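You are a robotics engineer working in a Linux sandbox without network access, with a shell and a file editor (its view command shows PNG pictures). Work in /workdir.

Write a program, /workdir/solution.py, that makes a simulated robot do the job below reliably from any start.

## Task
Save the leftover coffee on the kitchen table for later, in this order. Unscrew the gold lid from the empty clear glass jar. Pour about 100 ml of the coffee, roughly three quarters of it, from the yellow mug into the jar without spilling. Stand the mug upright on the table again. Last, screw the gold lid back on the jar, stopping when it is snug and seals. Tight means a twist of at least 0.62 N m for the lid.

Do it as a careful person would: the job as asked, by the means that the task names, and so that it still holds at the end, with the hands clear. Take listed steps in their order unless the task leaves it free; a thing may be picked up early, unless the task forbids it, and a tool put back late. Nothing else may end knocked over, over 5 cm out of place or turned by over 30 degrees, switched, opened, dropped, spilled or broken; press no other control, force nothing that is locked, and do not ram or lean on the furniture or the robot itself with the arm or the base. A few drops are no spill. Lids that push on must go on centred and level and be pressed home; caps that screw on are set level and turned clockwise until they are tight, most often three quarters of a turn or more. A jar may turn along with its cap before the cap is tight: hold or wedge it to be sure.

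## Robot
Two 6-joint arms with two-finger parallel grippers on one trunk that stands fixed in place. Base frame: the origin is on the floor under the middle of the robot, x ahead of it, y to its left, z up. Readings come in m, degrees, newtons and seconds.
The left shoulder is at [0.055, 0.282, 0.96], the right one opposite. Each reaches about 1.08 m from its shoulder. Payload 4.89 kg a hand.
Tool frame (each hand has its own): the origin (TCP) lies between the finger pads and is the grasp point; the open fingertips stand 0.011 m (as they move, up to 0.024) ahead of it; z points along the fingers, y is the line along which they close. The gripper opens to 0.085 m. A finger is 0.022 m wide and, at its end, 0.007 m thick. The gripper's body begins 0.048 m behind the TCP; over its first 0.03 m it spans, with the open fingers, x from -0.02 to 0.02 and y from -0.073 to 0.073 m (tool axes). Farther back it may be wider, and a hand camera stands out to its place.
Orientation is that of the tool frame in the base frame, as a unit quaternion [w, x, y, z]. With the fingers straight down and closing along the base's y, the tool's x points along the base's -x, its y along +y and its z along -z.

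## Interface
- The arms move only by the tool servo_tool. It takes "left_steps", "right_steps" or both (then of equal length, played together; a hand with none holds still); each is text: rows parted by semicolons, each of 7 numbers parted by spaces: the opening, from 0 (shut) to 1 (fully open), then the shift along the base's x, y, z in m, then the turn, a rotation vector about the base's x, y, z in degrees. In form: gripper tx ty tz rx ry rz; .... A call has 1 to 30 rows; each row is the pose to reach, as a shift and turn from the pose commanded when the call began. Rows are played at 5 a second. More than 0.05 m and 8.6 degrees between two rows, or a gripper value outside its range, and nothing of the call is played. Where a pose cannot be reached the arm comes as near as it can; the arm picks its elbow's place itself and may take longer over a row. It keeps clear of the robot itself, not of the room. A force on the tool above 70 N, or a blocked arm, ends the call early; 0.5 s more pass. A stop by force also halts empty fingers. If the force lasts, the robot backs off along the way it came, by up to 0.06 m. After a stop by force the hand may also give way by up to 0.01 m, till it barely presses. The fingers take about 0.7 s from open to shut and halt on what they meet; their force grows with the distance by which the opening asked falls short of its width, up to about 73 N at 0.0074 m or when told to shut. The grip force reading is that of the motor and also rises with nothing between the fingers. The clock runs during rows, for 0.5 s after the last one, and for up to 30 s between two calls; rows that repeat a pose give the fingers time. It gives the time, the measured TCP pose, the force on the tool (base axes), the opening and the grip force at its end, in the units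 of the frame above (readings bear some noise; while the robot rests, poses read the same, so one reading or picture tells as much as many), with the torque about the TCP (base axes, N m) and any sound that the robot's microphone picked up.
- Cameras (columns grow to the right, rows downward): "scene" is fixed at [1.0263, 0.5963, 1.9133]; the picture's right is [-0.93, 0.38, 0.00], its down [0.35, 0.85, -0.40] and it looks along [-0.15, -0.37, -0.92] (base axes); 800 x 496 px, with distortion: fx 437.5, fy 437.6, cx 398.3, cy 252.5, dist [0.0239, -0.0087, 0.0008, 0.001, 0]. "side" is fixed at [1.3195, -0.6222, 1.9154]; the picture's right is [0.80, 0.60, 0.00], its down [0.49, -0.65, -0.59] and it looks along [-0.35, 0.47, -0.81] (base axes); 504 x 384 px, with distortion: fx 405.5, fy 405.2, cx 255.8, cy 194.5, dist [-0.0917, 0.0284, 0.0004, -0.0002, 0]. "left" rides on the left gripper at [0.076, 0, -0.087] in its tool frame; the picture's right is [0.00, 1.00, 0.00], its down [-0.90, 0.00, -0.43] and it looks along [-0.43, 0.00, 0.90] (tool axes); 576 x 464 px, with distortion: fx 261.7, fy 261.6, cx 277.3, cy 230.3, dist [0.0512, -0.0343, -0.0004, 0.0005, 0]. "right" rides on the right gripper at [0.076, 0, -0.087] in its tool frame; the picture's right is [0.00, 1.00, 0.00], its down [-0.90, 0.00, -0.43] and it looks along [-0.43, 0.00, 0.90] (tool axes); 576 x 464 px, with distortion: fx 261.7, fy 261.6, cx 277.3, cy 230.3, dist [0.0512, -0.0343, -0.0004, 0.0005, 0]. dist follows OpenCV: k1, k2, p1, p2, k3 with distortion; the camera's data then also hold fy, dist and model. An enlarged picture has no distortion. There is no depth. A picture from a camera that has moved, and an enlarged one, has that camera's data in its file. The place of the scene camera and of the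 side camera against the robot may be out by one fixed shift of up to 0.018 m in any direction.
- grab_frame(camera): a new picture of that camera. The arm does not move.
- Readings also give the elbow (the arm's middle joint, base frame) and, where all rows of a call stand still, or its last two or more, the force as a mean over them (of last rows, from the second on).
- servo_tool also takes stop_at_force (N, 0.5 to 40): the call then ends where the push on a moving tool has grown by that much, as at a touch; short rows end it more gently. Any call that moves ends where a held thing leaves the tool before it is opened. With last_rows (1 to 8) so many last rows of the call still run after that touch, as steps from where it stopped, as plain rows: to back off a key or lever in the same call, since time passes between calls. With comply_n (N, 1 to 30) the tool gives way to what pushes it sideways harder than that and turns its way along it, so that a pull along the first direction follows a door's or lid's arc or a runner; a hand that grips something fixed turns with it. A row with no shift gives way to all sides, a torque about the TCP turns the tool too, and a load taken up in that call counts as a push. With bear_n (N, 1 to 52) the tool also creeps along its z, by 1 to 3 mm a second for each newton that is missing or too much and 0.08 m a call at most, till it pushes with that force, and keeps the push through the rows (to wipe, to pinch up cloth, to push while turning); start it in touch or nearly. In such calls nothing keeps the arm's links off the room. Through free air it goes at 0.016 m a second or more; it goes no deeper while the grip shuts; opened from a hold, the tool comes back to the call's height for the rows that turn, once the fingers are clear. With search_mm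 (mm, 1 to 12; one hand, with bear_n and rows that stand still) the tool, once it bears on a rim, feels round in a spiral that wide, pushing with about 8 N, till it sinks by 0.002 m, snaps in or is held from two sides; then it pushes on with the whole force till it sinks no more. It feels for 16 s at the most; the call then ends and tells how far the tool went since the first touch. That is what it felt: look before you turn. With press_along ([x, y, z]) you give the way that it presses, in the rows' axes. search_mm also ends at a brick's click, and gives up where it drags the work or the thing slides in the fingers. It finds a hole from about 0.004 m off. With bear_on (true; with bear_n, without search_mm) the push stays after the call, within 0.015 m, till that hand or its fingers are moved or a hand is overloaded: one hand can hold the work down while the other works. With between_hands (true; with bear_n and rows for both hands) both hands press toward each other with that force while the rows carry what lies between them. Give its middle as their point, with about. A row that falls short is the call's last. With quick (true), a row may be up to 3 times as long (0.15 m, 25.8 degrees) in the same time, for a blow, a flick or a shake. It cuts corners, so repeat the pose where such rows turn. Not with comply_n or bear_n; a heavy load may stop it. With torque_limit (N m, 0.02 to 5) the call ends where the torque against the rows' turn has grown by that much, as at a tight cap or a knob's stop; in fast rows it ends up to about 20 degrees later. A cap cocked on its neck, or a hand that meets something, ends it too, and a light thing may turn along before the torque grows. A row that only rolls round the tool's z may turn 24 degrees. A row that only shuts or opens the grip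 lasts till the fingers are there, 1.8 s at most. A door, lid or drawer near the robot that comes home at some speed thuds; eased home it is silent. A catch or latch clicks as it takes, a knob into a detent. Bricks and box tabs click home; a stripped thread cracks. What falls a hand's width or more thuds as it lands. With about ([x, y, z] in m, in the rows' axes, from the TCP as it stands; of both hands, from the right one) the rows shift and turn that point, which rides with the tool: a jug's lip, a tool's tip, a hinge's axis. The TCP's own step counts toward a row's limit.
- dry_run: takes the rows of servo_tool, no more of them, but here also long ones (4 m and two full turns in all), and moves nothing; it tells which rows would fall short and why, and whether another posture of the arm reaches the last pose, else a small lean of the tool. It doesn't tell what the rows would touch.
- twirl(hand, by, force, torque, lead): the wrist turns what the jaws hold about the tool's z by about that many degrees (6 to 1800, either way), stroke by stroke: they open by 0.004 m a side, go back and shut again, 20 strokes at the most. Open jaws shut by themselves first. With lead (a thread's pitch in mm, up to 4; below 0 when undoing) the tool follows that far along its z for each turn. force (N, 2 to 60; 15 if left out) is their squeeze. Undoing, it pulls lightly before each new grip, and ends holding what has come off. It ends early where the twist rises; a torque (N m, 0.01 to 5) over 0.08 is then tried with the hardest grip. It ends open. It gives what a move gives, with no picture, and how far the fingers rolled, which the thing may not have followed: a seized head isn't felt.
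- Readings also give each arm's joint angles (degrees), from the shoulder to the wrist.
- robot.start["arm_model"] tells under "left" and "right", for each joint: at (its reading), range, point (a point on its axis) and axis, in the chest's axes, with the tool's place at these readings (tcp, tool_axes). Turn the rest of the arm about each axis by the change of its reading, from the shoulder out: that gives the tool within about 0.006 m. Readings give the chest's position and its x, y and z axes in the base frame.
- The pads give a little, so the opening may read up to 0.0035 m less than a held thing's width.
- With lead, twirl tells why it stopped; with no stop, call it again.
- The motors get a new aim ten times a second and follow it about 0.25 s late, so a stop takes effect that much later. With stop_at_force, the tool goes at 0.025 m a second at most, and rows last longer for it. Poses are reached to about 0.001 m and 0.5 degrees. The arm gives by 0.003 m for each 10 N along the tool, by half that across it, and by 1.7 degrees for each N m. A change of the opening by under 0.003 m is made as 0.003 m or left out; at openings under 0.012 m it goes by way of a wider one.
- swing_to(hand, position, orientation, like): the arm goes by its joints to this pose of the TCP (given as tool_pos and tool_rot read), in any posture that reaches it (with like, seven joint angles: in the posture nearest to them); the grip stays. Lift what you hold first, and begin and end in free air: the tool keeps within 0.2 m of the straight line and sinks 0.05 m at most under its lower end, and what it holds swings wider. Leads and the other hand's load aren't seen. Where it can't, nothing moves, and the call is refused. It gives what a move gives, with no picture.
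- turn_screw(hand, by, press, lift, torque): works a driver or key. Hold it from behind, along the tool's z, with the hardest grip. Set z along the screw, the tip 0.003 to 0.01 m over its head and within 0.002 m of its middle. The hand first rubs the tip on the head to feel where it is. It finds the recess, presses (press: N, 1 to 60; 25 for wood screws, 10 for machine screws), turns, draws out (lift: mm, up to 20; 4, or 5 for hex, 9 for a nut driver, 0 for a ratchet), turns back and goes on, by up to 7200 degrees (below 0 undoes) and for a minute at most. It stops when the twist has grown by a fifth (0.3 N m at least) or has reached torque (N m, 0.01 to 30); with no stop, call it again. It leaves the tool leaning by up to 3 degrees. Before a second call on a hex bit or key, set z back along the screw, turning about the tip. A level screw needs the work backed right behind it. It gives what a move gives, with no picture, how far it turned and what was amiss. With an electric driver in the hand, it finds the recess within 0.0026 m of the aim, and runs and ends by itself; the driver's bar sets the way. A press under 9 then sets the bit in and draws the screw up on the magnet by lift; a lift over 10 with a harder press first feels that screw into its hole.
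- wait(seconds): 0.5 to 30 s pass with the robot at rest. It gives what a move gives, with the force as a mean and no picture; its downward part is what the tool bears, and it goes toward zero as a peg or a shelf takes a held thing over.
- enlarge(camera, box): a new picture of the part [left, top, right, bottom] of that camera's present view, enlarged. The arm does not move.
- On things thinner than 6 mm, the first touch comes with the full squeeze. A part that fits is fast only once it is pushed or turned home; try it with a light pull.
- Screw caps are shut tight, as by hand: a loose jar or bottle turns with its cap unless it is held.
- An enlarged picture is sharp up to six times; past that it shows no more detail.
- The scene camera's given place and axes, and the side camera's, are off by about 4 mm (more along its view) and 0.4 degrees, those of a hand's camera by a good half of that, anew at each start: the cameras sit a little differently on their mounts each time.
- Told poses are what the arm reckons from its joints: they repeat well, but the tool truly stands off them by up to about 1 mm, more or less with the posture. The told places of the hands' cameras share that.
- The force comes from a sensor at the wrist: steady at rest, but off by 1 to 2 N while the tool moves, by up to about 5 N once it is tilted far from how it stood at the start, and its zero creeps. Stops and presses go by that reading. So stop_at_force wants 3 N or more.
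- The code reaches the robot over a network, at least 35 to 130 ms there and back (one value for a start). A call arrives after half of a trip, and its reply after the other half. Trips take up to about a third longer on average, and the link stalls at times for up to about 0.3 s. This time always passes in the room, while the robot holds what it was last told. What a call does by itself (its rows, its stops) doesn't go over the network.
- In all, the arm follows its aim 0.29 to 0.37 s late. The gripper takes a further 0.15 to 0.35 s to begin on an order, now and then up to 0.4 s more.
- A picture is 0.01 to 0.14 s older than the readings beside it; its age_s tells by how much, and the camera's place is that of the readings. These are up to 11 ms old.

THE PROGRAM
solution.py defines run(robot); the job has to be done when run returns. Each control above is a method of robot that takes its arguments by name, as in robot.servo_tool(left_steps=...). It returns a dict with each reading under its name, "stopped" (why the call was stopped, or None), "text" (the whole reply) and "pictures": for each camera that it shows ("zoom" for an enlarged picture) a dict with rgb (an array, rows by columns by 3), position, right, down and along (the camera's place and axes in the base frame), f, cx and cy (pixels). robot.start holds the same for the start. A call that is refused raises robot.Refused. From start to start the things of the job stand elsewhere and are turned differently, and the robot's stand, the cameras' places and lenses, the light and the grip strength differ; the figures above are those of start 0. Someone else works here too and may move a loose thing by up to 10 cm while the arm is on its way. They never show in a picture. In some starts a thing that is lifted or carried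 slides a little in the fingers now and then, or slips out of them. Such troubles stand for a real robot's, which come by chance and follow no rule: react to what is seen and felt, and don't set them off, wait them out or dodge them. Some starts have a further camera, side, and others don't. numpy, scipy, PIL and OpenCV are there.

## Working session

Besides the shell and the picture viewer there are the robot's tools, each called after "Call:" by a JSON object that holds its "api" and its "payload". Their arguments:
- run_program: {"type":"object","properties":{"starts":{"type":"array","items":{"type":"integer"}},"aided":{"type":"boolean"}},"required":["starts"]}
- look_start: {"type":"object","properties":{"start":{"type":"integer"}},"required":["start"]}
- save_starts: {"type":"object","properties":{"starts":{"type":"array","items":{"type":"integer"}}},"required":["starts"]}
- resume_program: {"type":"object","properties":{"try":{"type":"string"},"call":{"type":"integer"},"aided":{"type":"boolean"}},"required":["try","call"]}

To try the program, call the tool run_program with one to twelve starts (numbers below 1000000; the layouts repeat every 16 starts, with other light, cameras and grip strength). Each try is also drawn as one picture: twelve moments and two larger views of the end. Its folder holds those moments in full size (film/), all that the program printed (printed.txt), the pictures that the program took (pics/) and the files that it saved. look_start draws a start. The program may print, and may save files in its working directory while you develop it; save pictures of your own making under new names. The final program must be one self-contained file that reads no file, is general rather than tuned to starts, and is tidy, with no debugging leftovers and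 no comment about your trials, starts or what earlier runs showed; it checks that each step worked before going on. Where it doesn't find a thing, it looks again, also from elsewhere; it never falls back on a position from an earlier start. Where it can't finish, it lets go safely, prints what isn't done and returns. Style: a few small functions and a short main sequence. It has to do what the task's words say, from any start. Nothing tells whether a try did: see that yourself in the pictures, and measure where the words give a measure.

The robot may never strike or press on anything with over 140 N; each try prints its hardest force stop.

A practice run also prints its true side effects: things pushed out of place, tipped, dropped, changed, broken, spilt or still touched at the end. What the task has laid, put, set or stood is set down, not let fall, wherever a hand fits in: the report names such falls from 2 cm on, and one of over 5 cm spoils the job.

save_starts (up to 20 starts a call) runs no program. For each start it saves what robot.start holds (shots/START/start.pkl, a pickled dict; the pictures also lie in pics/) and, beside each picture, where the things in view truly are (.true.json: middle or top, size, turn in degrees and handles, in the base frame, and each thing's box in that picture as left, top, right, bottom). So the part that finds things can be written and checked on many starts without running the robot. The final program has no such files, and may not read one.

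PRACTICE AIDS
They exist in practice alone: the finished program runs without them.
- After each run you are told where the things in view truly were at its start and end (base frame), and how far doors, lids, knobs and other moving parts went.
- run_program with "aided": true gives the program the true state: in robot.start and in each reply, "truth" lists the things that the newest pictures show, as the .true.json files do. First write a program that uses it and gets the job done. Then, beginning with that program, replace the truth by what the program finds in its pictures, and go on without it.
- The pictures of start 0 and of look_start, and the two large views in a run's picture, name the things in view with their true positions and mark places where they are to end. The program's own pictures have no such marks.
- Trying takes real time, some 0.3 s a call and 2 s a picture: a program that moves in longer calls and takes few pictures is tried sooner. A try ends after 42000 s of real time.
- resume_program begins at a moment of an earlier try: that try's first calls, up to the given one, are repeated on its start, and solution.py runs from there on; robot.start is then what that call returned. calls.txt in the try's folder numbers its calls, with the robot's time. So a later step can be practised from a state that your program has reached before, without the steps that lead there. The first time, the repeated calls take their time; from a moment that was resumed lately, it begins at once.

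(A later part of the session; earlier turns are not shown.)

Call:
{"api": "run_program", "payload": {"starts": [0], "aided": true}}

```text
start 0: the program ran to its end; ended at 23 s after 13 calls; force stops 0; side effects: none; picture: runs/002_start0/film.png
truly, at the start (base frame, m): empty jar middle [0.779, 0.109, 0.8], turned 85.0 degrees; mug middle [0.87, -0.008, 0.8], turned 130.0 degrees; kitchen table top [0.995, -0.075, 0.75], turned 180.0 degrees; folded glasses middle [0.725, 0.26, 0.771], turned -118.0 degrees; lid middle [0.778, 0.11, 0.845], turned 85.0 degrees; sweetener box middle [0.765, -0.22, 0.778], turned 165.0 degrees
truly, at the end (base frame, m): empty jar middle [0.779, 0.109, 0.8], turned 85.0 degrees; mug middle [0.87, -0.008, 0.8], turned 130.0 degrees; kitchen table top [0.995, -0.075, 0.75], turned 180.0 degrees; lid middle [0.778, 0.11, 0.845], turned 85.0 degrees; folded glasses middle [0.725, 0.26, 0.771], turned -118.0 degrees; milk carton middle [1.02, 0.15, 0.809], turned -155.0 degrees; sweetener box middle [0.765, -0.22, 0.778], turned 165.0 degrees; teaspoon middle [1.085, 0.06, 0.756], turned -130.0 degrees; biscuit middle [0.857, -0.242, 0.778], turned 158.0 degrees; biscuit middle [0.873, -0.249, 0.778], turned 158.0 degrees; biscuit middle [0.889, -0.256, 0.778], turned 158.0 degrees; biscuit middle [0.905, -0.262, 0.778], turned 158.0 degrees; tablecloth middle [1.061, -0.11, 0.739], its own corners [[1.07, 0.41, 0.751], [0.642, -0.11, 0.654], [1.07, -0.631, 0.751], [1.347, -0.112, 0.504]], 89% lying open
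90.0, 27.9]
right_elbow: [0.3841, -0.2409, 1.169]
chest position: [-0.0001, -0.0001, 0.96]
chest axes: [[1.0, 0.0, 0.0], [0.0, 1.0, 0.0], [0.0, 0.0, 1.0]]
{'stopped': None, 'text': 'right hand would fall short: row 1 (row 1: joint 3 at its end (1 is at the shoulder); short by 0.479 m and 0.0 degrees; no clear posture reaches the last pose from here)', 'right hand would fall short': 'row 1 (row 1: joint 3 at its end (1 is at the shoulder); short by 0.479 m and 0.0 degrees; no clear posture reaches the last pose from here)', 'truth': [{'name': 'empty jar', 'centre': [0.779, 0.109, 0.8], 'size': [0.074, 0.074, 0.098], 'yaw': 85.0, 'tilt': 1, 'foot_top_z': [0.751, 0.85]}, {'name': 'mug', 'centre': [0.87, -0.008, 0.8], 'size': [0.105, 0.074, 0.098], 'yaw': 130.0, 'tilt': 0, 'foot_top_z': [0.751, 0.849]}, {'name': 'kitchen table', 'top': [0.995, -0.075, 0.75], 'size': [0.64, 1.14], 'yaw': 180.0}, {'name': 'lid', 'centre': [0.778, 0.11, 0.845], 'size': [0.063, 0.062, 0.015], 'yaw': 85.0, 'tilt': 1, 'foot_top_z': [0.837, 0.853]}, {'name': 'folded glasses', 'centre': [0.725, 0.26, 0.771], 'size': [0.138, 0.05, 0.041], 'yaw': -118.0, 'tilt': 0, 'foot_top_z': [0.75, 0.791]}, {'name': 'milk carton', 'centre': [1.02, 0.15, 0.809], 'size': [0.066, 0.058, 0.116], 'yaw': -155.0, 'tilt': 0, 'foot_top_z': [0.751, 0.867]}, {'name': 'sweetener box', 'centre': [0.765, -0.22, 0.778], 'size': [0.04, 0.022, 0.055], 'yaw': 165.0, 'tilt': 0, 'foot_top_z': [0.751, 0.806]}, {'name': 'teaspoon', 'centre': [1.085, 0.06, 0.756], 'size': [0.13, 0.024, 0.01], 'yaw': -130.0, 'tilt': 0, 'foot_top_z': [0.751, 0.762]}, {'name': 'biscuit', 'centre': [0.857, -0.242, 0.778], 'size': [0.017, 0.048, 0.048], 'yaw': 158.0, 'tilt': 13, 'foot_top_z': [0.752, 0.804]}, {'name': 'biscuit', 'centre': [0.873, -0.249, 0.778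], 'size': [0.017, 0.048, 0.048], 'yaw': 158.0, 'tilt': 13, 'foot_top_z': [0.753, 0.804]}, {'name': 'biscuit', 'centre': [0.889, -0.256, 0.778], 'size': [0.017, 0.048, 0.048], 'yaw': 158.0, 'tilt': 13, 'foot_top_z': [0.753, 0.804]}, {'name': 'biscuit', 'centre': [0.905, -0.262, 0.778], 'size': [0.017, 0.048, 0.048], 'yaw': 158.0, 'tilt': 13, 'foot_top_z': [0.753, 0.804]}, {'name': 'tablecloth', 'centre': [1.061, -0.11, 0.739], 'corners': [[1.07, -0.631, 0.751], [1.349, -0.079, 0.569], [1.07, 0.41, 0.751], [0.642, -0.029, 0.736]], 'top_z': 0.754, 'own_corners': [[1.07, 0.41, 0.751], [0.642, -0.11, 0.654], [1.07, -0.631, 0.751], [1.347, -0.112, 0.504]], 'lies_open': 0.89}], 'pictures': {}}
```

```bash
cd /workdir; ls -R runs/002_start0 | head -40; cat runs/002_start0/calls.txt; cut -c1-400 runs/002_start0/printed.txt
```

```text
runs/002_start0:
calls.txt
film
film.png
pics
printed.txt
solution.py

runs/002_start0/film:
00_0s.png
01_0s.png
02_7s.png
03_7s.png
04_12s.png
05_12s.png
06_17s.png
07_17s.png
08_23s.png
09_23s.png
10_23s.png
11_23s.png

runs/002_start0/pics:
000_left.json
000_left.png
000_right.json
000_right.png
000_scene.json
000_scene.png
000_side.json
000_side.png
002_right.json
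002_right.png
003_zoom.json
003_zoom.png
004_zoom.json
004_zoom.png
007_right.json
007_right.png
1 3.9 s servo_tool
2 4.0 s grab_frame
3 4.2 s enlarge
4 4.3 s enlarge
5 6.8 s servo_tool
6 6.9 s grab_frame
7 9.5 s wait
8 12.2 s wait
9 14.8 s wait
10 17.5 s wait
11 20.1 s wait
12 22.7 s wait
13 22.9 s dry_run
dict_keys(['stopped', 'text', 't', 'left_tool_pos', 'left_tool_rot', 'left_ft_force', 'left_torque', 'left_opening', 'left_grasp_force', 'left_joint angles', 'left_elbow', 'right_tool_pos', 'right_tool_rot', 'right_ft_force', 'right_torque', 'right_opening', 'right_grasp_force', 'right_joint angles', 'right_elbow', 'chest position', 'chest axes', 'truth', 'pictures', 'arm_model'])
[{'name': 'empty jar', 'centre': [0.779, 0.109, 0.8], 'size': [0.074, 0.074, 0.098], 'yaw': 85.0, 'tilt': 1, 'foot_top_z': [0.751, 0.85]}, {'name': 'mug', 'centre': [0.87, -0.008, 0.8], 'size': [0.105, 0.074, 0.098], 'yaw': 130.0, 'tilt': 0, 'foot_top_z': [0.751, 0.849]}, {'name': 'kitchen table', 'top': [0.995, -0.075, 0.75], 'size': [0.64, 1.14], 'yaw': 180.0}, {'name': 'folded glasses', 'centre
dict_keys(['stopped', 'text', 't', 'left_tool_pos', 'left_tool_rot', 'left_ft_force', 'left_torque', 'left_opening', 'left_grasp_force', 'left_joint angles', 'left_elbow', 'right_tool_pos', 'right_tool_rot', 'right_ft_force', 'right_torque', 'right_opening', 'right_grasp_force', 'right_joint angles', 'right_elbow', 'right hand out of reach, approached as far as the arm can', "right joints allow a 
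t: 3.9
left_tool_pos: [0.5907, 0.2675, 1.0846]
left_tool_rot: [0.0, 0.0, 1.0, 0.0]
left_ft_force: [-0.1, -0.5, 0.0]
left_torque: [0.07, -0.02, -0.01]
left_opening: 0.0853
left_grasp_force: 0.0
left_joint angles: [2.0, 6.4, 0.0, 91.7, 98.2, 90.0, 2.0]
left_elbow: [0.107, 0.411, 1.382]
right_tool_pos: [0.8479, -0.0167, 0.9787]
right_tool_rot: [0.002, 0.0, 1.0, 0.001]
right_ft_force: [-0.8, -0.5, 0.6]
right_torque: [0.07, -0.1, 0.01]
right_opening: 0.0853
right_grasp_force: 0.0
right_joint angles: [18.4, 70.5, 0.0, 1.9, 72.6, 90.0, 18.4]
right_elbow: [0.438, -0.2869, 1.102]
right hand out of reach, approached as far as the arm can: row 15 (row 15: joint 3 at its end (1 is at the shoulder); short by 0.025 m and 0.0 degrees)
right joints allow a turn about the tool's z of: [150.0, -190.0]
chest position: [-0.0002, -0.0001, 0.96]
chest axes: [[1.0, 0.0, 0.0001], [0.0, 1.0, 0.0], [-0.0001, 0.0, 1.0]]
[{'name': 'empty jar', 'centre': [0.779, 0.109, 0.8], 'size': [0.074, 0.074, 0.098], 'yaw': 85.0, 'tilt': 1, 'foot_top_z': [0.751, 0.85]}, {'name': 'mug', 'centre': [0.87, -0.008, 0.8], 'size': [0.105, 0.074, 0.098], 'yaw': 130.0, 'tilt': 0, 'foot_top_z': [0.751, 0.849]}, {'name': 'kitchen table', 'top': [0.995, -0.075, 0.75], 'size': [0.64, 1.14], 'yaw': 180.0}, {'name': 'lid', 'centre': [0.778, 
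dict_keys(['stopped', 'text', 'taken', 'truth', 'pictures']) ['right']
taken
2.32 times; it has an f, cx and cy of its own {'position': array([ 0.772 , -0.0166,  1.0652]), 'right': array([2.2e-03, 1.0e+00, 4.0e-04]), 'down': array([ 0.9016, -0.0023,  0.4326]), 'along': array([ 4.326e-01, -6.000e-04, -9.016e-01]), 'f': 606.8, 'cx': 281.9, 'cy': 230.9, 'age_s': 0.046, 'rgb': (461, 576, 3)}
4.99 times; it has an f, cx and cy of its own {'position': array([1.0263, 0.5963, 1.9133]), 'right': array([-0.9262,  0.3771,  0.    ]), 'down': array([ 0.3455,  0.8487, -0.4005]), 'along': array([-0.151 , -0.3709, -0.9163]), 'f': 2185.1, 'cx': 416.5, 'cy': 411.8, 'age_s': 0.098, 'rgb': (499, 800, 3)}
9.5 [-0.4, -0.7, -0.9] [-0.2, -0.9, -0.7] [0.1, -0.06, 0.0] [0.13, -0.03, 0.01]
12.2 [-0.1, -0.6, -1.0] [-0.1, -0.9, -0.6] [0.09, -0.02, 0.0] [0.13, -0.03, 0.01]
14.8 [-0.1, -0.7, -0.7] [0.0, -0.7, -0.6] [0.11, -0.03, 0.0] [0.11, 0.0, 0.01]
17.5 [-0.3, -0.6, -0.8] [0.2, -0.7, -0.5] [0.09, -0.04, 0.0] [0.11, 0.02, 0.01]
20.1 [-0.2, -0.5, -0.9] [0.1, -0.7, -0.1] [0.07, -0.05, 0.01] [0.1, 0.0, 0.01]
22.7 [-0.2, -0.5, -0.8] [0.2, -0.7, -0.3] [0.08, -0.03, 0.0] [0.1, 0.01, 0.0]
t: 22.7
left_tool_pos: [0.5908, 0.2676, 1.0845]
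left_tool_rot: [0.0, 0.0, 1.0, 0.0]
left_ft_force: [-0.2, -0.5, -0.8]
left_mean force: [-0.23, -0.61, -0.86]
left_torque: [0.08, -0.03, 0.0]
left_opening: 0.0853
left_grasp_force: 0.0
left_joint angles: [2.0, 6.4, 0.0, 91.7, 98.2, 90.0, 2.0]
left_elbow: [0.107, 0.411, 1.382]
right_tool_pos: [0.7572, 0.1002, 0.9786]
right_tool_rot: [0.001, 0.0, 1.0, 0.001]
right_ft_force: [0.2, -0.7, -0.3]
right_mean force: [0.01, -0.71, -0.54]
right_torque: [0.1, 0.01, 0.0]
right_opening: 0.0853
right_grasp_force: 0.0
right_joint angles: [27.9, 60.6, 0.0, 21.8, 82.6, 90.0, 27.9]
right_elbow: [0.3841, -0.2409, 1.169]
chest position: [-0.0001, -0.0001, 0.96]
chest axes: [[1.0, 0.0, 0.0], [0.0, 1.0, 0.0], [0.0, 0.0, 1.0]]
{'stopped': None, 'text': 'right hand would fall short: row 1 (row 1: joint 3 at its end (1 is at the shoulder); short by 0.479 m and 0.0 degrees; no clear posture reaches the last pose from here)', 'right hand would fall short': 'row 1 (row 1: joint 3 at its end (1 is at the shoulder); short by 0.479 m and 0.0 degrees; no clear posture reaches the last pose from here)', 'truth': [{'name': 'empty 
```

```bash
cd /workdir; cat > mont.py <<'E'
import sys
from PIL import Image
def mont(files,out,cols=2,scale=1.0):
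    ims=[Image.open(f).convert('RGB') for f in files]
    ims=[i.resize((int(i.width*scale),int(i.height*scale)),Image.LANCZOS) for i in ims]
    w=max(i.width for i in ims);h=max(i.height for i in ims)
    rows=(len(ims)+cols-1)//cols
    m=Image.new('RGB',(w*cols,h*rows))
    for k,i in enumerate(ims): m.paste(i,((k%cols)*w,(k//cols)*h))
    m.save(out)
if __name__=='__main__':
    mont(sys.argv[4:],sys.argv[1],int(sys.argv[2]),float(sys.argv[3]))
E
cd runs/002_start0/pics; python3 ../../../mont.py /workdir/pics/a.png 2 1 002_right.png 003_zoom.png 004_zoom.png 007_right.png
```

```text
(no output)
```

View /workdir/pics/a.png

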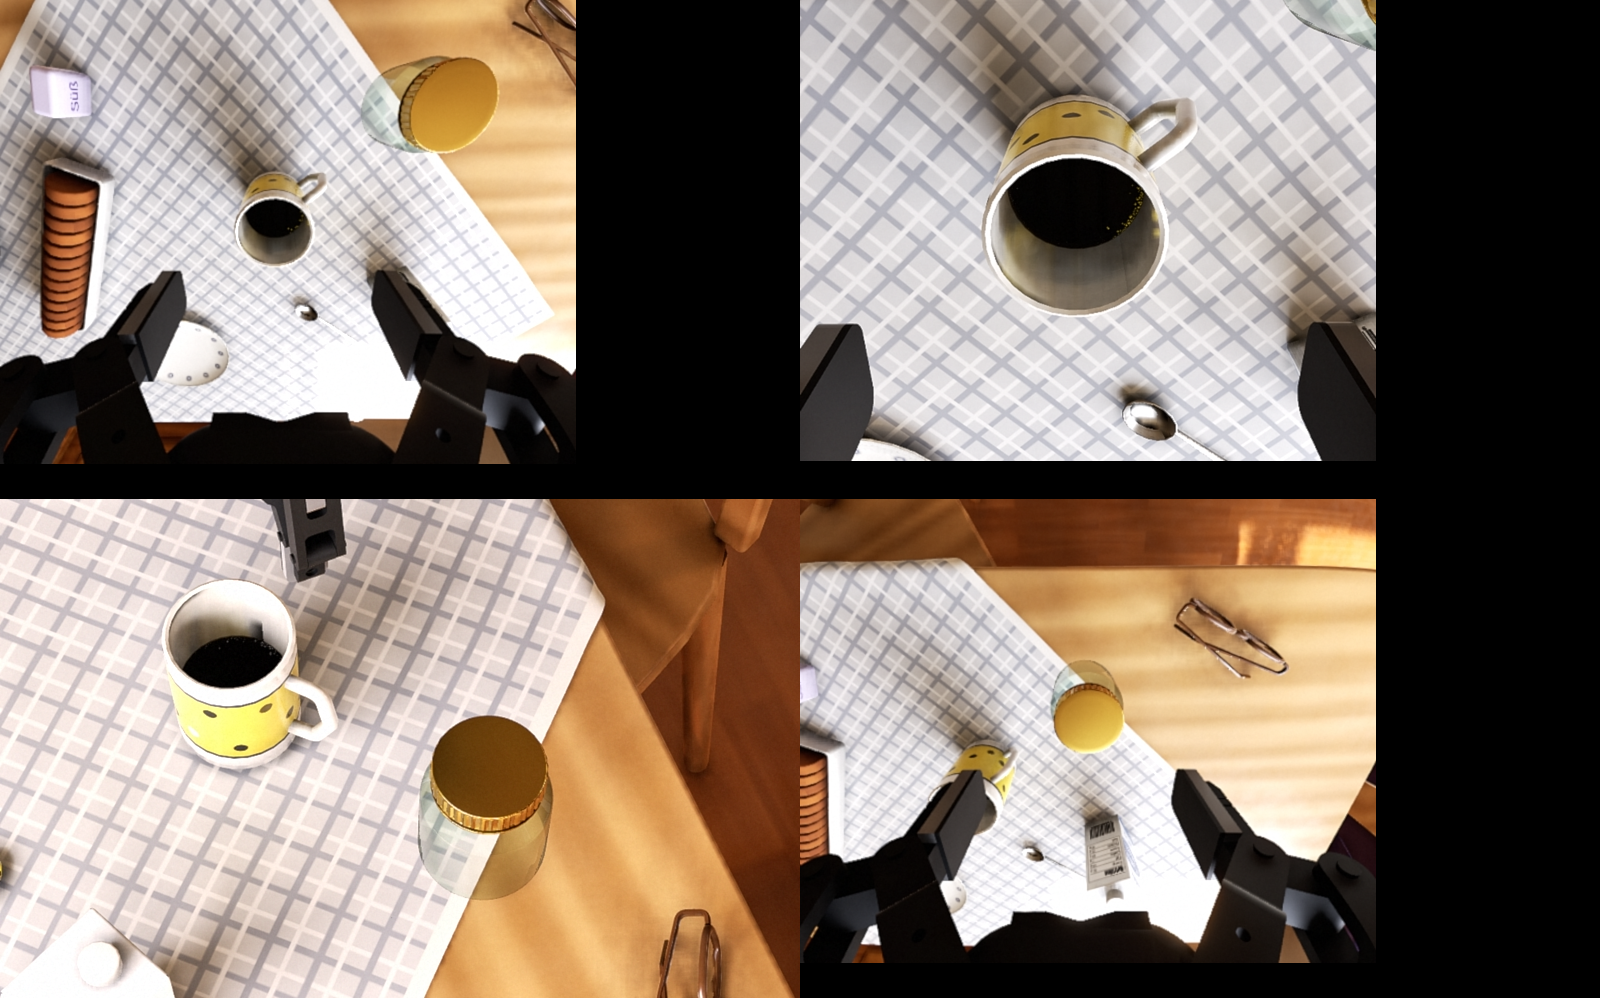

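```bash
cd /workdir; cat > kin.py <<'E'
import numpy as np, pickle
from scipy.spatial.transform import Rotation as Rot
np.set_printoptions(precision=3,suppress=True,linewidth=150)
S=pickle.load(open('/workdir/shots/0/start.pkl','rb'))
class Arm:
    def __init__(s,side):
        m=S['arm_model'][side]; k=[0,1,3,4,5,6]
        s.at=np.array(m['at'])[k]; s.rng=np.array(m['range'])[k]
        s.pt=np.array(m['point'])[k]+[0,0,0.96]; s.ax=np.array(m['axis'])[k]; s.ax/=np.linalg.norm(s.ax,axis=1)[:,None]
        s.tcp=np.array(m['tcp'])+[0,0,0.96]; s.R=Rot.from_matrix(np.array(m['tool_axes']).T).as_matrix()
    def fk(s,q):
        R=np.eye(3);t=np.zeros(3);P=[];A=[]
        for p,a,d in zip(s.pt,s.ax,np.radians(q-s.at)):
            P.append(R@p+t);A.append(R@a)
            r=Rot.from_rotvec(a*d).as_matrix()
            t=t+R@(p-r@p);R=R@r
        return R@s.tcp+t,R@s.R,np.array(P),np.array(A)
    def ik(s,p,R,q):
        q=np.array(q,float)
        for i in range(100):
            p0,R0,P,A=s.fk(q)
            e=np.r_[p-p0,0.3*Rot.from_matrix(R@R0.T).as_rotvec()]
            if np.linalg.norm(e)<1e-4: break
            J=np.r_[np.cross(A,p0-P).T,0.3*A.T]
            dq=np.degrees(J.T@np.linalg.solve(J@J.T+1e-4*np.eye(6),e))
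            q=np.clip(q+dq*min(1,15/abs(dq).max()),s.rng[:,0],s.rng[:,1])
        return q,np.linalg.norm(e)
def aim(h,p):
    h,p=np.radians([h,p]); f=np.array([np.cos(h),np.sin(h),0]);u=np.array([0,0,1.])
    z=f*np.cos(p)-u*np.sin(p); x=f*np.sin(p)+u*np.cos(p)
    return np.c_[x,np.cross(z,x),z]
L,Rt=Arm('left'),Arm('right')
if __name__=='__main__':
    for jar in [(0.686,0.097),(0.78,0.109),(0.873,0.111)]:
      for h in (0,-20,-35):
        q,e=L.ik(np.r_[jar,0.797],aim(h,5),[25,30,110,-40,-90,0]); print(jar,h,q,round(e,4),L.fk(q)[2][2:].ravel())
      for h in (0,-20,-35):
        q,e=L.ik(np.r_[jar,0.797],aim(h,5),[25,30,110,230,-90,0]); print(' b',jar,h,q,round(e,4),L.fk(q)[2][2:].ravel())
    for mug in [(0.82,-0.008),(0.92,-0.008),(1.0,-0.05)]:
      for h in (-35,-50,-65):
       for s6 in (150,-150):
        q,e=L.ik(np.r_[mug,0.825],aim(h,45),[20,50,50,130,90,s6]); print(mug,h,q,round(e,4),L.fk(q)[2][2:].ravel())
E
python3 kin.py
```

```text
(0.686, 0.097) 0 [  24.538   45.227  105.445   55.178 -114.436    2.273] 0.0 [0.332 0.288 1.259 0.506 0.209 0.918 0.454 0.093 0.918 0.544 0.097 0.809]
(0.686, 0.097) -20 [ 14.35   42.704 112.087  59.766 -84.369  -0.499] 0.0 [0.337 0.342 1.272 0.499 0.3   0.918 0.468 0.177 0.918 0.553 0.145 0.809]
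(0.686, 0.097) -35 [  6.621  42.812 111.83   58.963 -61.736  -2.701] 0.0 [0.346 0.38  1.272 0.513 0.36  0.918 0.498 0.234 0.918 0.57  0.178 0.809]
 b (0.686, 0.097) 0 [  24.585   20.963   85.815  273.    -114.5      2.389] 0.6607 [0.195 0.35  1.357 0.537 0.194 1.244 0.484 0.079 1.244 0.393 0.166 1.179]
 b (0.686, 0.097) -20 [ 14.35   13.22   92.549 273.    -84.416  -0.596] 0.6781 [0.152 0.389 1.374 0.518 0.296 1.267 0.486 0.173 1.267 0.368 0.193 1.192]
 b (0.686, 0.097) -35 [  6.607  17.541  90.796 273.    -61.803  -2.923] 0.6629 [0.186 0.398 1.365 0.556 0.355 1.242 0.541 0.229 1.242 0.417 0.196 1.183]
(0.78, 0.109) 0 [  19.428   50.487   92.453   47.64  -109.348    1.755] 0.0001 [0.367 0.304 1.23  0.59  0.226 0.918 0.547 0.106 0.918 0.638 0.109 0.809]
(0.78, 0.109) -20 [ 10.581  48.252  97.849  51.031 -80.615  -0.834] 0.0 [0.37  0.355 1.243 0.585 0.315 0.918 0.562 0.19  0.918 0.647 0.157 0.809]
(0.78, 0.109) -35 [  4.191  48.875  96.36   49.424 -59.315  -2.973] 0.0001 [0.379 0.39  1.24  0.602 0.373 0.918 0.592 0.247 0.918 0.664 0.19  0.809]
 b (0.78, 0.109) 0 [  19.461   28.376   75.647  273.    -109.412    1.8  ] 0.6513 [0.248 0.346 1.334 0.607 0.219 1.239 0.564 0.1   1.239 0.466 0.17  1.166]
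 b (0.78, 0.109) -20 [ 10.575  23.427  80.731 273.    -80.62   -0.901] 0.6644 [0.225 0.382 1.35  0.598 0.312 1.254 0.575 0.187 1.254 0.457 0.193 1.177]
 b (0.78, 0.109) -35 [  4.167  28.716  77.521 273.    -59.29   -3.113] 0.6432 [0.263 0.398 1.333 0.639 0.371 1.223 0.629 0.244 1.223 0.509 0.202 1.162]
(0.873, 0.111) 0 [  16.486   57.815   75.478   38.079 -106.419    1.472] 0.0 [0.403 0.311 1.186 0.677 0.23  0.918 0.641 0.108 0.918 0.731 0.111 0.809]
(0.873, 0.111) -20 [  8.81   55.648  80.401  40.952 -78.85   -0.993] 0.0 [0.406 0.359 1.2   0.675 0.318 0.918 0.655 0.192 0.918 0.74  0.159 0.809]
(0.873, 0.111) -35 [  3.384  56.787  77.83   38.751 -58.516  -3.076] 0.0 [0.415 0.392 1.193 0.693 0.376 0.918 0.686 0.249 0.918 0.757 0.192 0.809]
 b (0.873, 0.111) 0 [  16.509   38.121   62.402  273.    -106.468    1.496] 0.6316 [0.31  0.339 1.294 0.679 0.229 1.223 0.643 0.107 1.223 0.544 0.166 1.141]
 b (0.873, 0.111) -20 [  8.807  34.533  66.687 273.    -78.843  -1.034] 0.6424 [0.297 0.376 1.31  0.677 0.317 1.234 0.658 0.192 1.234 0.543 0.19  1.151]
 b (0.873, 0.111) -35 [  3.366  40.205  62.213 273.    -58.469  -3.167] 0.616 [0.333 0.397 1.285 0.716 0.374 1.2   0.708 0.248 1.2   0.593 0.202 1.133]
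(0.82, -0.008) -35 [ 17.018  54.108  81.891 179.564  77.396 167.069] 0.0 [0.387 0.313 1.209 0.648 0.233 0.927 0.61  0.111 0.927 0.738 0.05  0.925]
(0.82, -0.008) -35 [  17.022   54.11    81.89   179.572   77.403 -175.   ] 0.0939 [0.387 0.313 1.209 0.648 0.233 0.927 0.61  0.111 0.927 0.738 0.05  0.925]
(0.82, -0.008) -50 [ 13.74   54.215  80.373 173.467  65.282 152.581] 0.0 [0.393 0.331 1.209 0.664 0.265 0.933 0.634 0.142 0.933 0.755 0.069 0.925]
(0.82, -0.008) -50 [  13.747   54.22    80.378  173.5     65.291 -175.   ] 0.1697 [0.393 0.331 1.209 0.664 0.265 0.933 0.634 0.142 0.933 0.755 0.069 0.925]
(0.82, -0.008) -65 [ 11.207  54.846  76.601 162.02   55.215 135.991] 0.0001 [0.399 0.346 1.205 0.688 0.288 0.945 0.663 0.164 0.945 0.777 0.083 0.925]
(0.82, -0.008) -65 [  11.216   54.86    76.602  162.085   55.219 -175.   ] 0.2564 [0.4   0.346 1.205 0.688 0.288 0.945 0.663 0.164 0.945 0.777 0.083 0.925]
(0.92, -0.008) -35 [ 14.875  63.997  59.915 167.109  75.923 165.469] 0.0 [0.427 0.315 1.146 0.742 0.232 0.928 0.709 0.109 0.928 0.838 0.05  0.925]
(0.92, -0.008) -35 [  14.879   64.003   59.906  167.111   75.93  -175.   ] 0.1022 [0.427 0.315 1.146 0.742 0.232 0.928 0.709 0.109 0.928 0.838 0.05  0.925]
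(0.92, -0.008) -50 [ 12.032  64.688  57.279 160.218  64.218 151.106] 0.0 [0.434 0.333 1.142 0.76  0.264 0.934 0.733 0.14  0.934 0.855 0.069 0.925]
(0.92, -0.008) -50 [  12.038   64.692   57.286  160.251   64.225 -175.   ] 0.1774 [0.434 0.333 1.142 0.76  0.264 0.934 0.733 0.139 0.934 0.855 0.069 0.925]
(0.92, -0.008) -65 [  9.855  66.405  51.532 147.688  54.536 134.563] 0.0 [0.443 0.346 1.13  0.784 0.287 0.947 0.762 0.162 0.947 0.877 0.083 0.925]
(0.92, -0.008) -65 [   9.862   66.413   51.545  147.76    54.536 -175.   ] 0.2639 [0.443 0.346 1.13  0.784 0.287 0.946 0.762 0.162 0.946 0.877 0.083 0.925]
(1.0, -0.05) -35 [ 16.196  81.008  23.639 148.076  76.83  166.458] 0.0 [0.461 0.296 1.026 0.825 0.19  0.927 0.79  0.068 0.927 0.918 0.008 0.925]
(1.0, -0.05) -35 [  16.198   81.009   23.641  148.084   76.835 -175.   ] 0.0971 [0.461 0.296 1.026 0.825 0.19  0.927 0.79  0.068 0.927 0.918 0.008 0.925]
(1.0, -0.05) -50 [ 13.613  84.109  16.221 139.166  65.203 152.473] 0.0 [0.469 0.314 1.004 0.844 0.223 0.933 0.814 0.099 0.933 0.935 0.027 0.925]
(1.0, -0.05) -50 [  13.617   84.114   16.22   139.19    65.208 -175.   ] 0.1702 [0.469 0.314 1.004 0.844 0.223 0.933 0.814 0.099 0.933 0.935 0.027 0.925]
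(1.0, -0.05) -65 [ 11.617  89.898   2.    122.057  55.424 136.285] 0.1746 [0.475 0.328 0.961 0.859 0.249 0.948 0.833 0.124 0.948 0.947 0.043 0.927]
(1.0, -0.05) -65 [  12.167   93.764    2.     119.974   58.346 -175.   ] 0.2857 [0.473 0.324 0.932 0.854 0.242 0.893 0.828 0.117 0.893 0.94  0.04  0.856]
```

```bash
cd /workdir; cat > base.py <<'E'
import numpy as np, cv2, pickle, time
from scipy.spatial.transform import Rotation as Rot
np.set_printoptions(precision=4,suppress=True,linewidth=170)
UP=np.array([0,0,1.])
def aim(h,p):
    h,p=np.radians([h,p]); f=np.array([np.cos(h),np.sin(h),0])
    z=f*np.cos(p)-UP*np.sin(p); x=f*np.sin(p)+UP*np.cos(p)
    return Rot.from_matrix(np.c_[x,np.cross(z,x),z])
def fwd(h): return np.array([np.cos(np.radians(h)),np.sin(np.radians(h)),0])
class Hand:
    last=None
    def __init__(s,robot,side):
        s.robot,s.side=robot,side; s.grip=1.0 if robot.start[side+'_opening']>0.08 else 0.0; Hand.last=robot.start
    def r(s,k): return np.array(Hand.last[f'{s.side}_{k}'])
    @property
    def pos(s): return s.r('tool_pos')
    @property
    def rot(s): return Rot.from_quat(np.roll(s.r('tool_rot'),-1))
    def call(s,name,**k):
        r=getattr(s.robot,name)(**k)
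        if 't' in r: Hand.last=r
        extra=[l for l in r['text'].split('\n') if not any(l.startswith(p) for p in ('t:','left_','right_','chest')) and 'joints allow' not in l]
        print(f"[{name} {s.side} t={r.get('t')}] p={s.pos} rv={s.rot.apply(UP)} f={s.r('ft_force')} m={s.r('torque')} o={s.r('opening')} gf={s.r('grasp_force')} q={s.r('joint angles')} stop={r['stopped']} {extra}")
        return r
    def rows(s,rows,**k):
        txt=';'.join(' '.join(f'{v:.5f}' for v in [s.grip,*r]) for r in rows)
        return s.call('servo_tool',**{s.side+'_steps':txt},**k)
    def move(s,p=None,R=None,step=0.03,turn=7,**k):
        d=np.zeros(3) if p is None else np.array(p)-s.pos
        w=np.zeros(3) if R is None else (R*s.rot.inv()).as_rotvec(degrees=True)
        n=max(1,int(np.ceil(max(np.linalg.norm(d)/step,np.linalg.norm(w)/turn))))
        if n>30:
            r=s.rows([np.r_[d,w]*(i+1)/n for i in range(30)],**k)
            return r if r['stopped'] else s.move(p,R,step,turn,**k)
        return s.rows([np.r_[d,w]*(i+1)/n for i in range(n)],**k)
    def set_grip(s,g,n=1):
        s.grip=g; return s.rows([np.zeros(6)]*n)
    def swing(s,p,R,like=None):
        k={} if like is None else dict(like=list(like))
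        return s.call('swing_to',hand=s.side,position=list(map(float,p)),orientation=list(map(float,np.roll(R.as_quat(),1))),**k)
def truth(r): return {t['name']:t for t in r['truth']}
def project(pic,P):
    d=np.atleast_2d(P)-pic['position']; x=d@pic['right'];y=d@pic['down'];z=d@pic['along']
    x,y=x/z,y/z
    if 'dist' in pic:
        k1,k2,p1,p2,k3=pic['dist']; r2=x*x+y*y; g=1+k1*r2+k2*r2*r2+k3*r2**3
        x,y=x*g+2*p1*x*y+p2*(r2+2*x*x),y*g+p1*(r2+2*y*y)+2*p2*x*y
    return np.c_[pic['f']*x+pic['cx'],pic.get('fy',pic['f'])*y+pic['cy']]
def zoom(robot,cam,P,rad):
    pic=robot.grab_frame(camera=cam)['pictures'][cam]
    c=project(pic,P)[0]; h=rad*pic['f']/np.linalg.norm(P-pic['position']); H,W=pic['rgb'].shape[:2]
    box=[max(0,c[0]-h*W/H),max(0,c[1]-h),min(W,c[0]+h*W/H),min(H,c[1]+h)]
    return robot.enlarge(camera=cam,box=[int(b) for b in box])
E
cat > exp.py <<'E'
def run(robot):
    L,R=Hand(robot,'left'),Hand(robot,'right')
    th=truth(robot.start); jar=np.array(th['empty jar']['centre']); lid=np.array(th['lid']['centre'])
    h=-10; Rj=aim(h,3); g=np.r_[jar[:2],0.797]-0.002*fwd(h)
    L.swing(g-0.14*fwd(h)+0.12*UP,Rj,[14,43,0,112,60,-84,0])
    L.move(g-0.14*fwd(h)+0.04*UP,Rj); robot.grab_frame(camera='left')
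    L.move(g-0.08*fwd(h),Rj); robot.grab_frame(camera='left')
    L.move(g,Rj,step=0.015); robot.grab_frame(camera='left')
    L.set_grip(0,3); robot.grab_frame(camera='left')
    r=zoom(robot,'scene',g+0.03*UP,0.13); print(truth(r)['empty jar'],truth(r)['lid'])
    lid=np.array(truth(r)['lid']['centre'])
    Rl=aim(80,90)
    R.move(lid+0.13*UP+[0,-0.05,0],Rl); robot.grab_frame(camera='right')
    R.move(lid+0.06*UP,Rl); robot.grab_frame(camera='right')
    R.move(lid+0.012*UP,Rl,step=0.01); robot.grab_frame(camera='right'); robot.grab_frame(camera='left')
    R.set_grip(0,3); robot.grab_frame(camera='right'); robot.grab_frame(camera='left')
    zoom(robot,'scene',g+0.06*UP,0.13); zoom(robot,'side',g+0.06*UP,0.13)
E
cat base.py exp.py > solution.py
```

```text
(no output)
```

Call:
{"api": "run_program", "payload": {"starts": [3], "aided": true}}

```text
start 3: the program ran to its end; ended at 22 s after 25 calls; force stops 0; side effects: empty jar is still touched; empty jar/cap is still touched; picture: runs/003_start3/film.png
truly, at the start (base frame, m): empty jar middle [0.69, 0.09, 0.8], turned -90.0 degrees; mug middle [0.82, -0.008, 0.8], turned 130.0 degrees; kitchen table top [0.945, -0.075, 0.75], turned 180.0 degrees; sweetener box middle [0.715, -0.22, 0.778], turned 165.0 degrees; jug lid middle [0.854, -0.446, 0.929], turned to -0.0 degrees (shut 0.0, open 75.0); biscuit middle [0.807, -0.242, 0.778], turned 158.0 degrees; biscuit middle [0.823, -0.249, 0.778], turned 158.0 degrees; biscuit middle [0.839, -0.256, 0.778], turned 158.0 degrees; lid middle [0.688, 0.091, 0.845], turned -90.0 degrees; thermal jug middle [0.837, -0.44, 0.84], turned 162.0 degrees; biscuit middle [0.855, -0.262, 0.778], turned 158.0 degrees; biscuit middle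 [0.872, -0.269, 0.778], turned 158.0 degrees; folded glasses middle [0.675, 0.26, 0.771], turned -118.0 degrees; biscuit middle [0.888, -0.275, 0.778], turned 158.0 degrees; biscuit middle [0.904, -0.282, 0.778], turned 158.0 degrees; biscuit middle [0.92, -0.288, 0.778], turned 158.0 degrees
truly, at the end (base frame, m): empty jar middle [0.69, 0.09, 0.8], turned -90.0 degrees; mug middle [0.82, -0.008, 0.8], turned 130.0 degrees; kitchen table top [0.945, -0.075, 0.75], turned 180.0 degrees; lid middle [0.689, 0.091, 0.845], turned -90.0 degrees; folded glasses middle [0.675, 0.26, 0.771], turned -118.0 degrees; milk carton middle [0.97, 0.15, 0.809], turned -155.0 degrees; sweetener box middle [0.715, -0.22, 0.778], turned 165.0 degrees; teaspoon middle [1.035, 0.06, 0.756], turned -130.0 degrees; biscuit middle [0.807, -0.242, 0.778], turned 158.0 degrees; biscuit middle [0.823, -0.249, 0.778], turned 158.0 degrees; biscuit middle [0.839, -0.256, 0.778], turned 158.0 degrees; tablecloth middle [1.011, -0.11, 0.739], its own corners [[1.02, 0.41, 0.751], [0.592, -0.11, 0.654], [1.02, -0.631, 0.751], [1.297, -0.112, 0.504]], 89% lying open; biscuit middle [0.855, -0.262, 0.778], turned 158.0 degrees; biscuit middle [0.872, -0.269, 0.778], turned 158.0 degrees; biscuit middle [0.888, -0.275, 0.778], turned 158.0 degrees; biscuit tray middle [0.9, -0.281, 0.765], turned 158.0 degrees
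truly, parts that move: jug lid turns from 0 (shut) to 75 (open) degrees: -0 at the start, -0 to -0 on the way, -0 at the end
[swing_to left t=4.7] p=[0.5506 0.1151 0.9169] rv=[ 0.983  -0.1758 -0.0524] f=[-2.1  4.8 -0.7] m=[-0.02 -0.11 -0.56] o=0.0852 gf=0.1 q=[  24.6   18.8    0.   129.3   55.1 -104.5    0.8] stop=None []
[servo_tool left t=6.0] p=[0.5497 0.1148 0.837 ] rv=[ 0.9833 -0.1746 -0.051 ] f=[-1.7  4.7 -1. ] m=[-0.03 -0.14 -0.54] o=0.0852 gf=0.0 q=[  24.6   31.6    0.   130.4   69.  -104.6    0.8] stop=None []
[servo_tool left t=7.5] p=[0.6097 0.1037 0.7971] rv=[ 0.9833 -0.1746 -0.051 ] f=[-2.7  5.6 -0.8] m=[-0.05 -0.11 -0.66] o=0.0852 gf=0.1 q=[  22.5   40.7    0.   121.3   69.1 -102.4    0.7] stop=None []
[servo_tool left t=9.5] p=[0.6831 0.0913 0.7957] rv=[ 0.9842 -0.1615 -0.0729] f=[-11.1   6.4  -2.7] m=[ 0.01  0.16 -0.46] o=0.0852 gf=0.0 q=[  20.8   44.3    0.   109.4   59.4 -101.5    0.5] stop=None []
[servo_tool left t=12.2] p=[0.6831 0.0911 0.7958] rv=[ 0.9836 -0.1644 -0.0743] f=[-12.1   8.1   0.9] m=[ 0.05  0.43 -0.53] o=0.0728 gf=63.1 q=[  20.8   44.2    0.   109.4   59.3 -101.3    0.6] stop=None []
{'name': 'empty jar', 'centre': [0.69, 0.09, 0.8], 'size': [0.074, 0.074, 0.098], 'yaw': -90.0, 'tilt': 2, 'foot_top_z': [0.749, 0.851]} {'name': 'lid', 'centre': [0.689, 0.091, 0.845], 'size': [0.063, 0.062, 0.015], 'yaw': -90.0, 'tilt': 2, 'foot_top_z': [0.836, 0.854]}
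[servo_tool right t=16.3] p=[0.6895 0.0413 0.9746] rv=[ 0.0028 -0.0002 -1.    ] f=[-0.1  0.8 -0.4] m=[-0.07 -0.01  0.02] o=0.0852 gf=0.0 q=[ 26.4  41.4   0.   57.7  99.2  90.1 126.5] stop=None []
[servo_tool right t=17.7] p=[0.6887 0.0911 0.9049] rv=[ 0.  0. -1.] f=[ 0.6 -0.2 -0.7] m=[0.05 0.08 0.01] o=0.0852 gf=0.0 q=[ 29.6  48.6   0.   55.3 103.9  90.1 129.5] stop=None []
[servo_tool right t=19.6] p=[0.6886 0.0907 0.858 ] rv=[ 0.0015  0.0013 -1.    ] f=[ 0.2 -0.4 -0.3] m=[0.06 0.03 0.  ] o=0.0852 gf=0.1 q=[ 29.5  50.7   0.   58.7 109.4  90.  129.4] stop=None []
[servo_tool right t=21.7] p=[0.6884 0.0906 0.8575] rv=[ 0.0015  0.0013 -1.    ] f=[ 1.  -0.2  0. ] m=[0.04 0.06 0.  ] o=0.0632 gf=63.3 q=[ 29.6  50.7   0.   58.8 109.5  90.  129.5] stop=None []
```

```bash
cd /workdir/runs/003_start3/pics; ls *.png; python3 ../../../mont.py /workdir/pics/a.png 3 1 $(ls *left.png *right.png| grep -v ^000 | sort); python3 ../../../mont.py /workdir/pics/b.png 2 1 *zoom.png
```

```text
000_left.png
000_right.png
000_scene.png
000_side.png
004_left.png
006_left.png
008_left.png
011_left.png
012_scene.png
013_zoom.png
015_right.png
018_right.png
020_right.png
021_left.png
023_right.png
024_left.png
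025_scene.png
026_zoom.png
027_side.png
028_zoom.png
```

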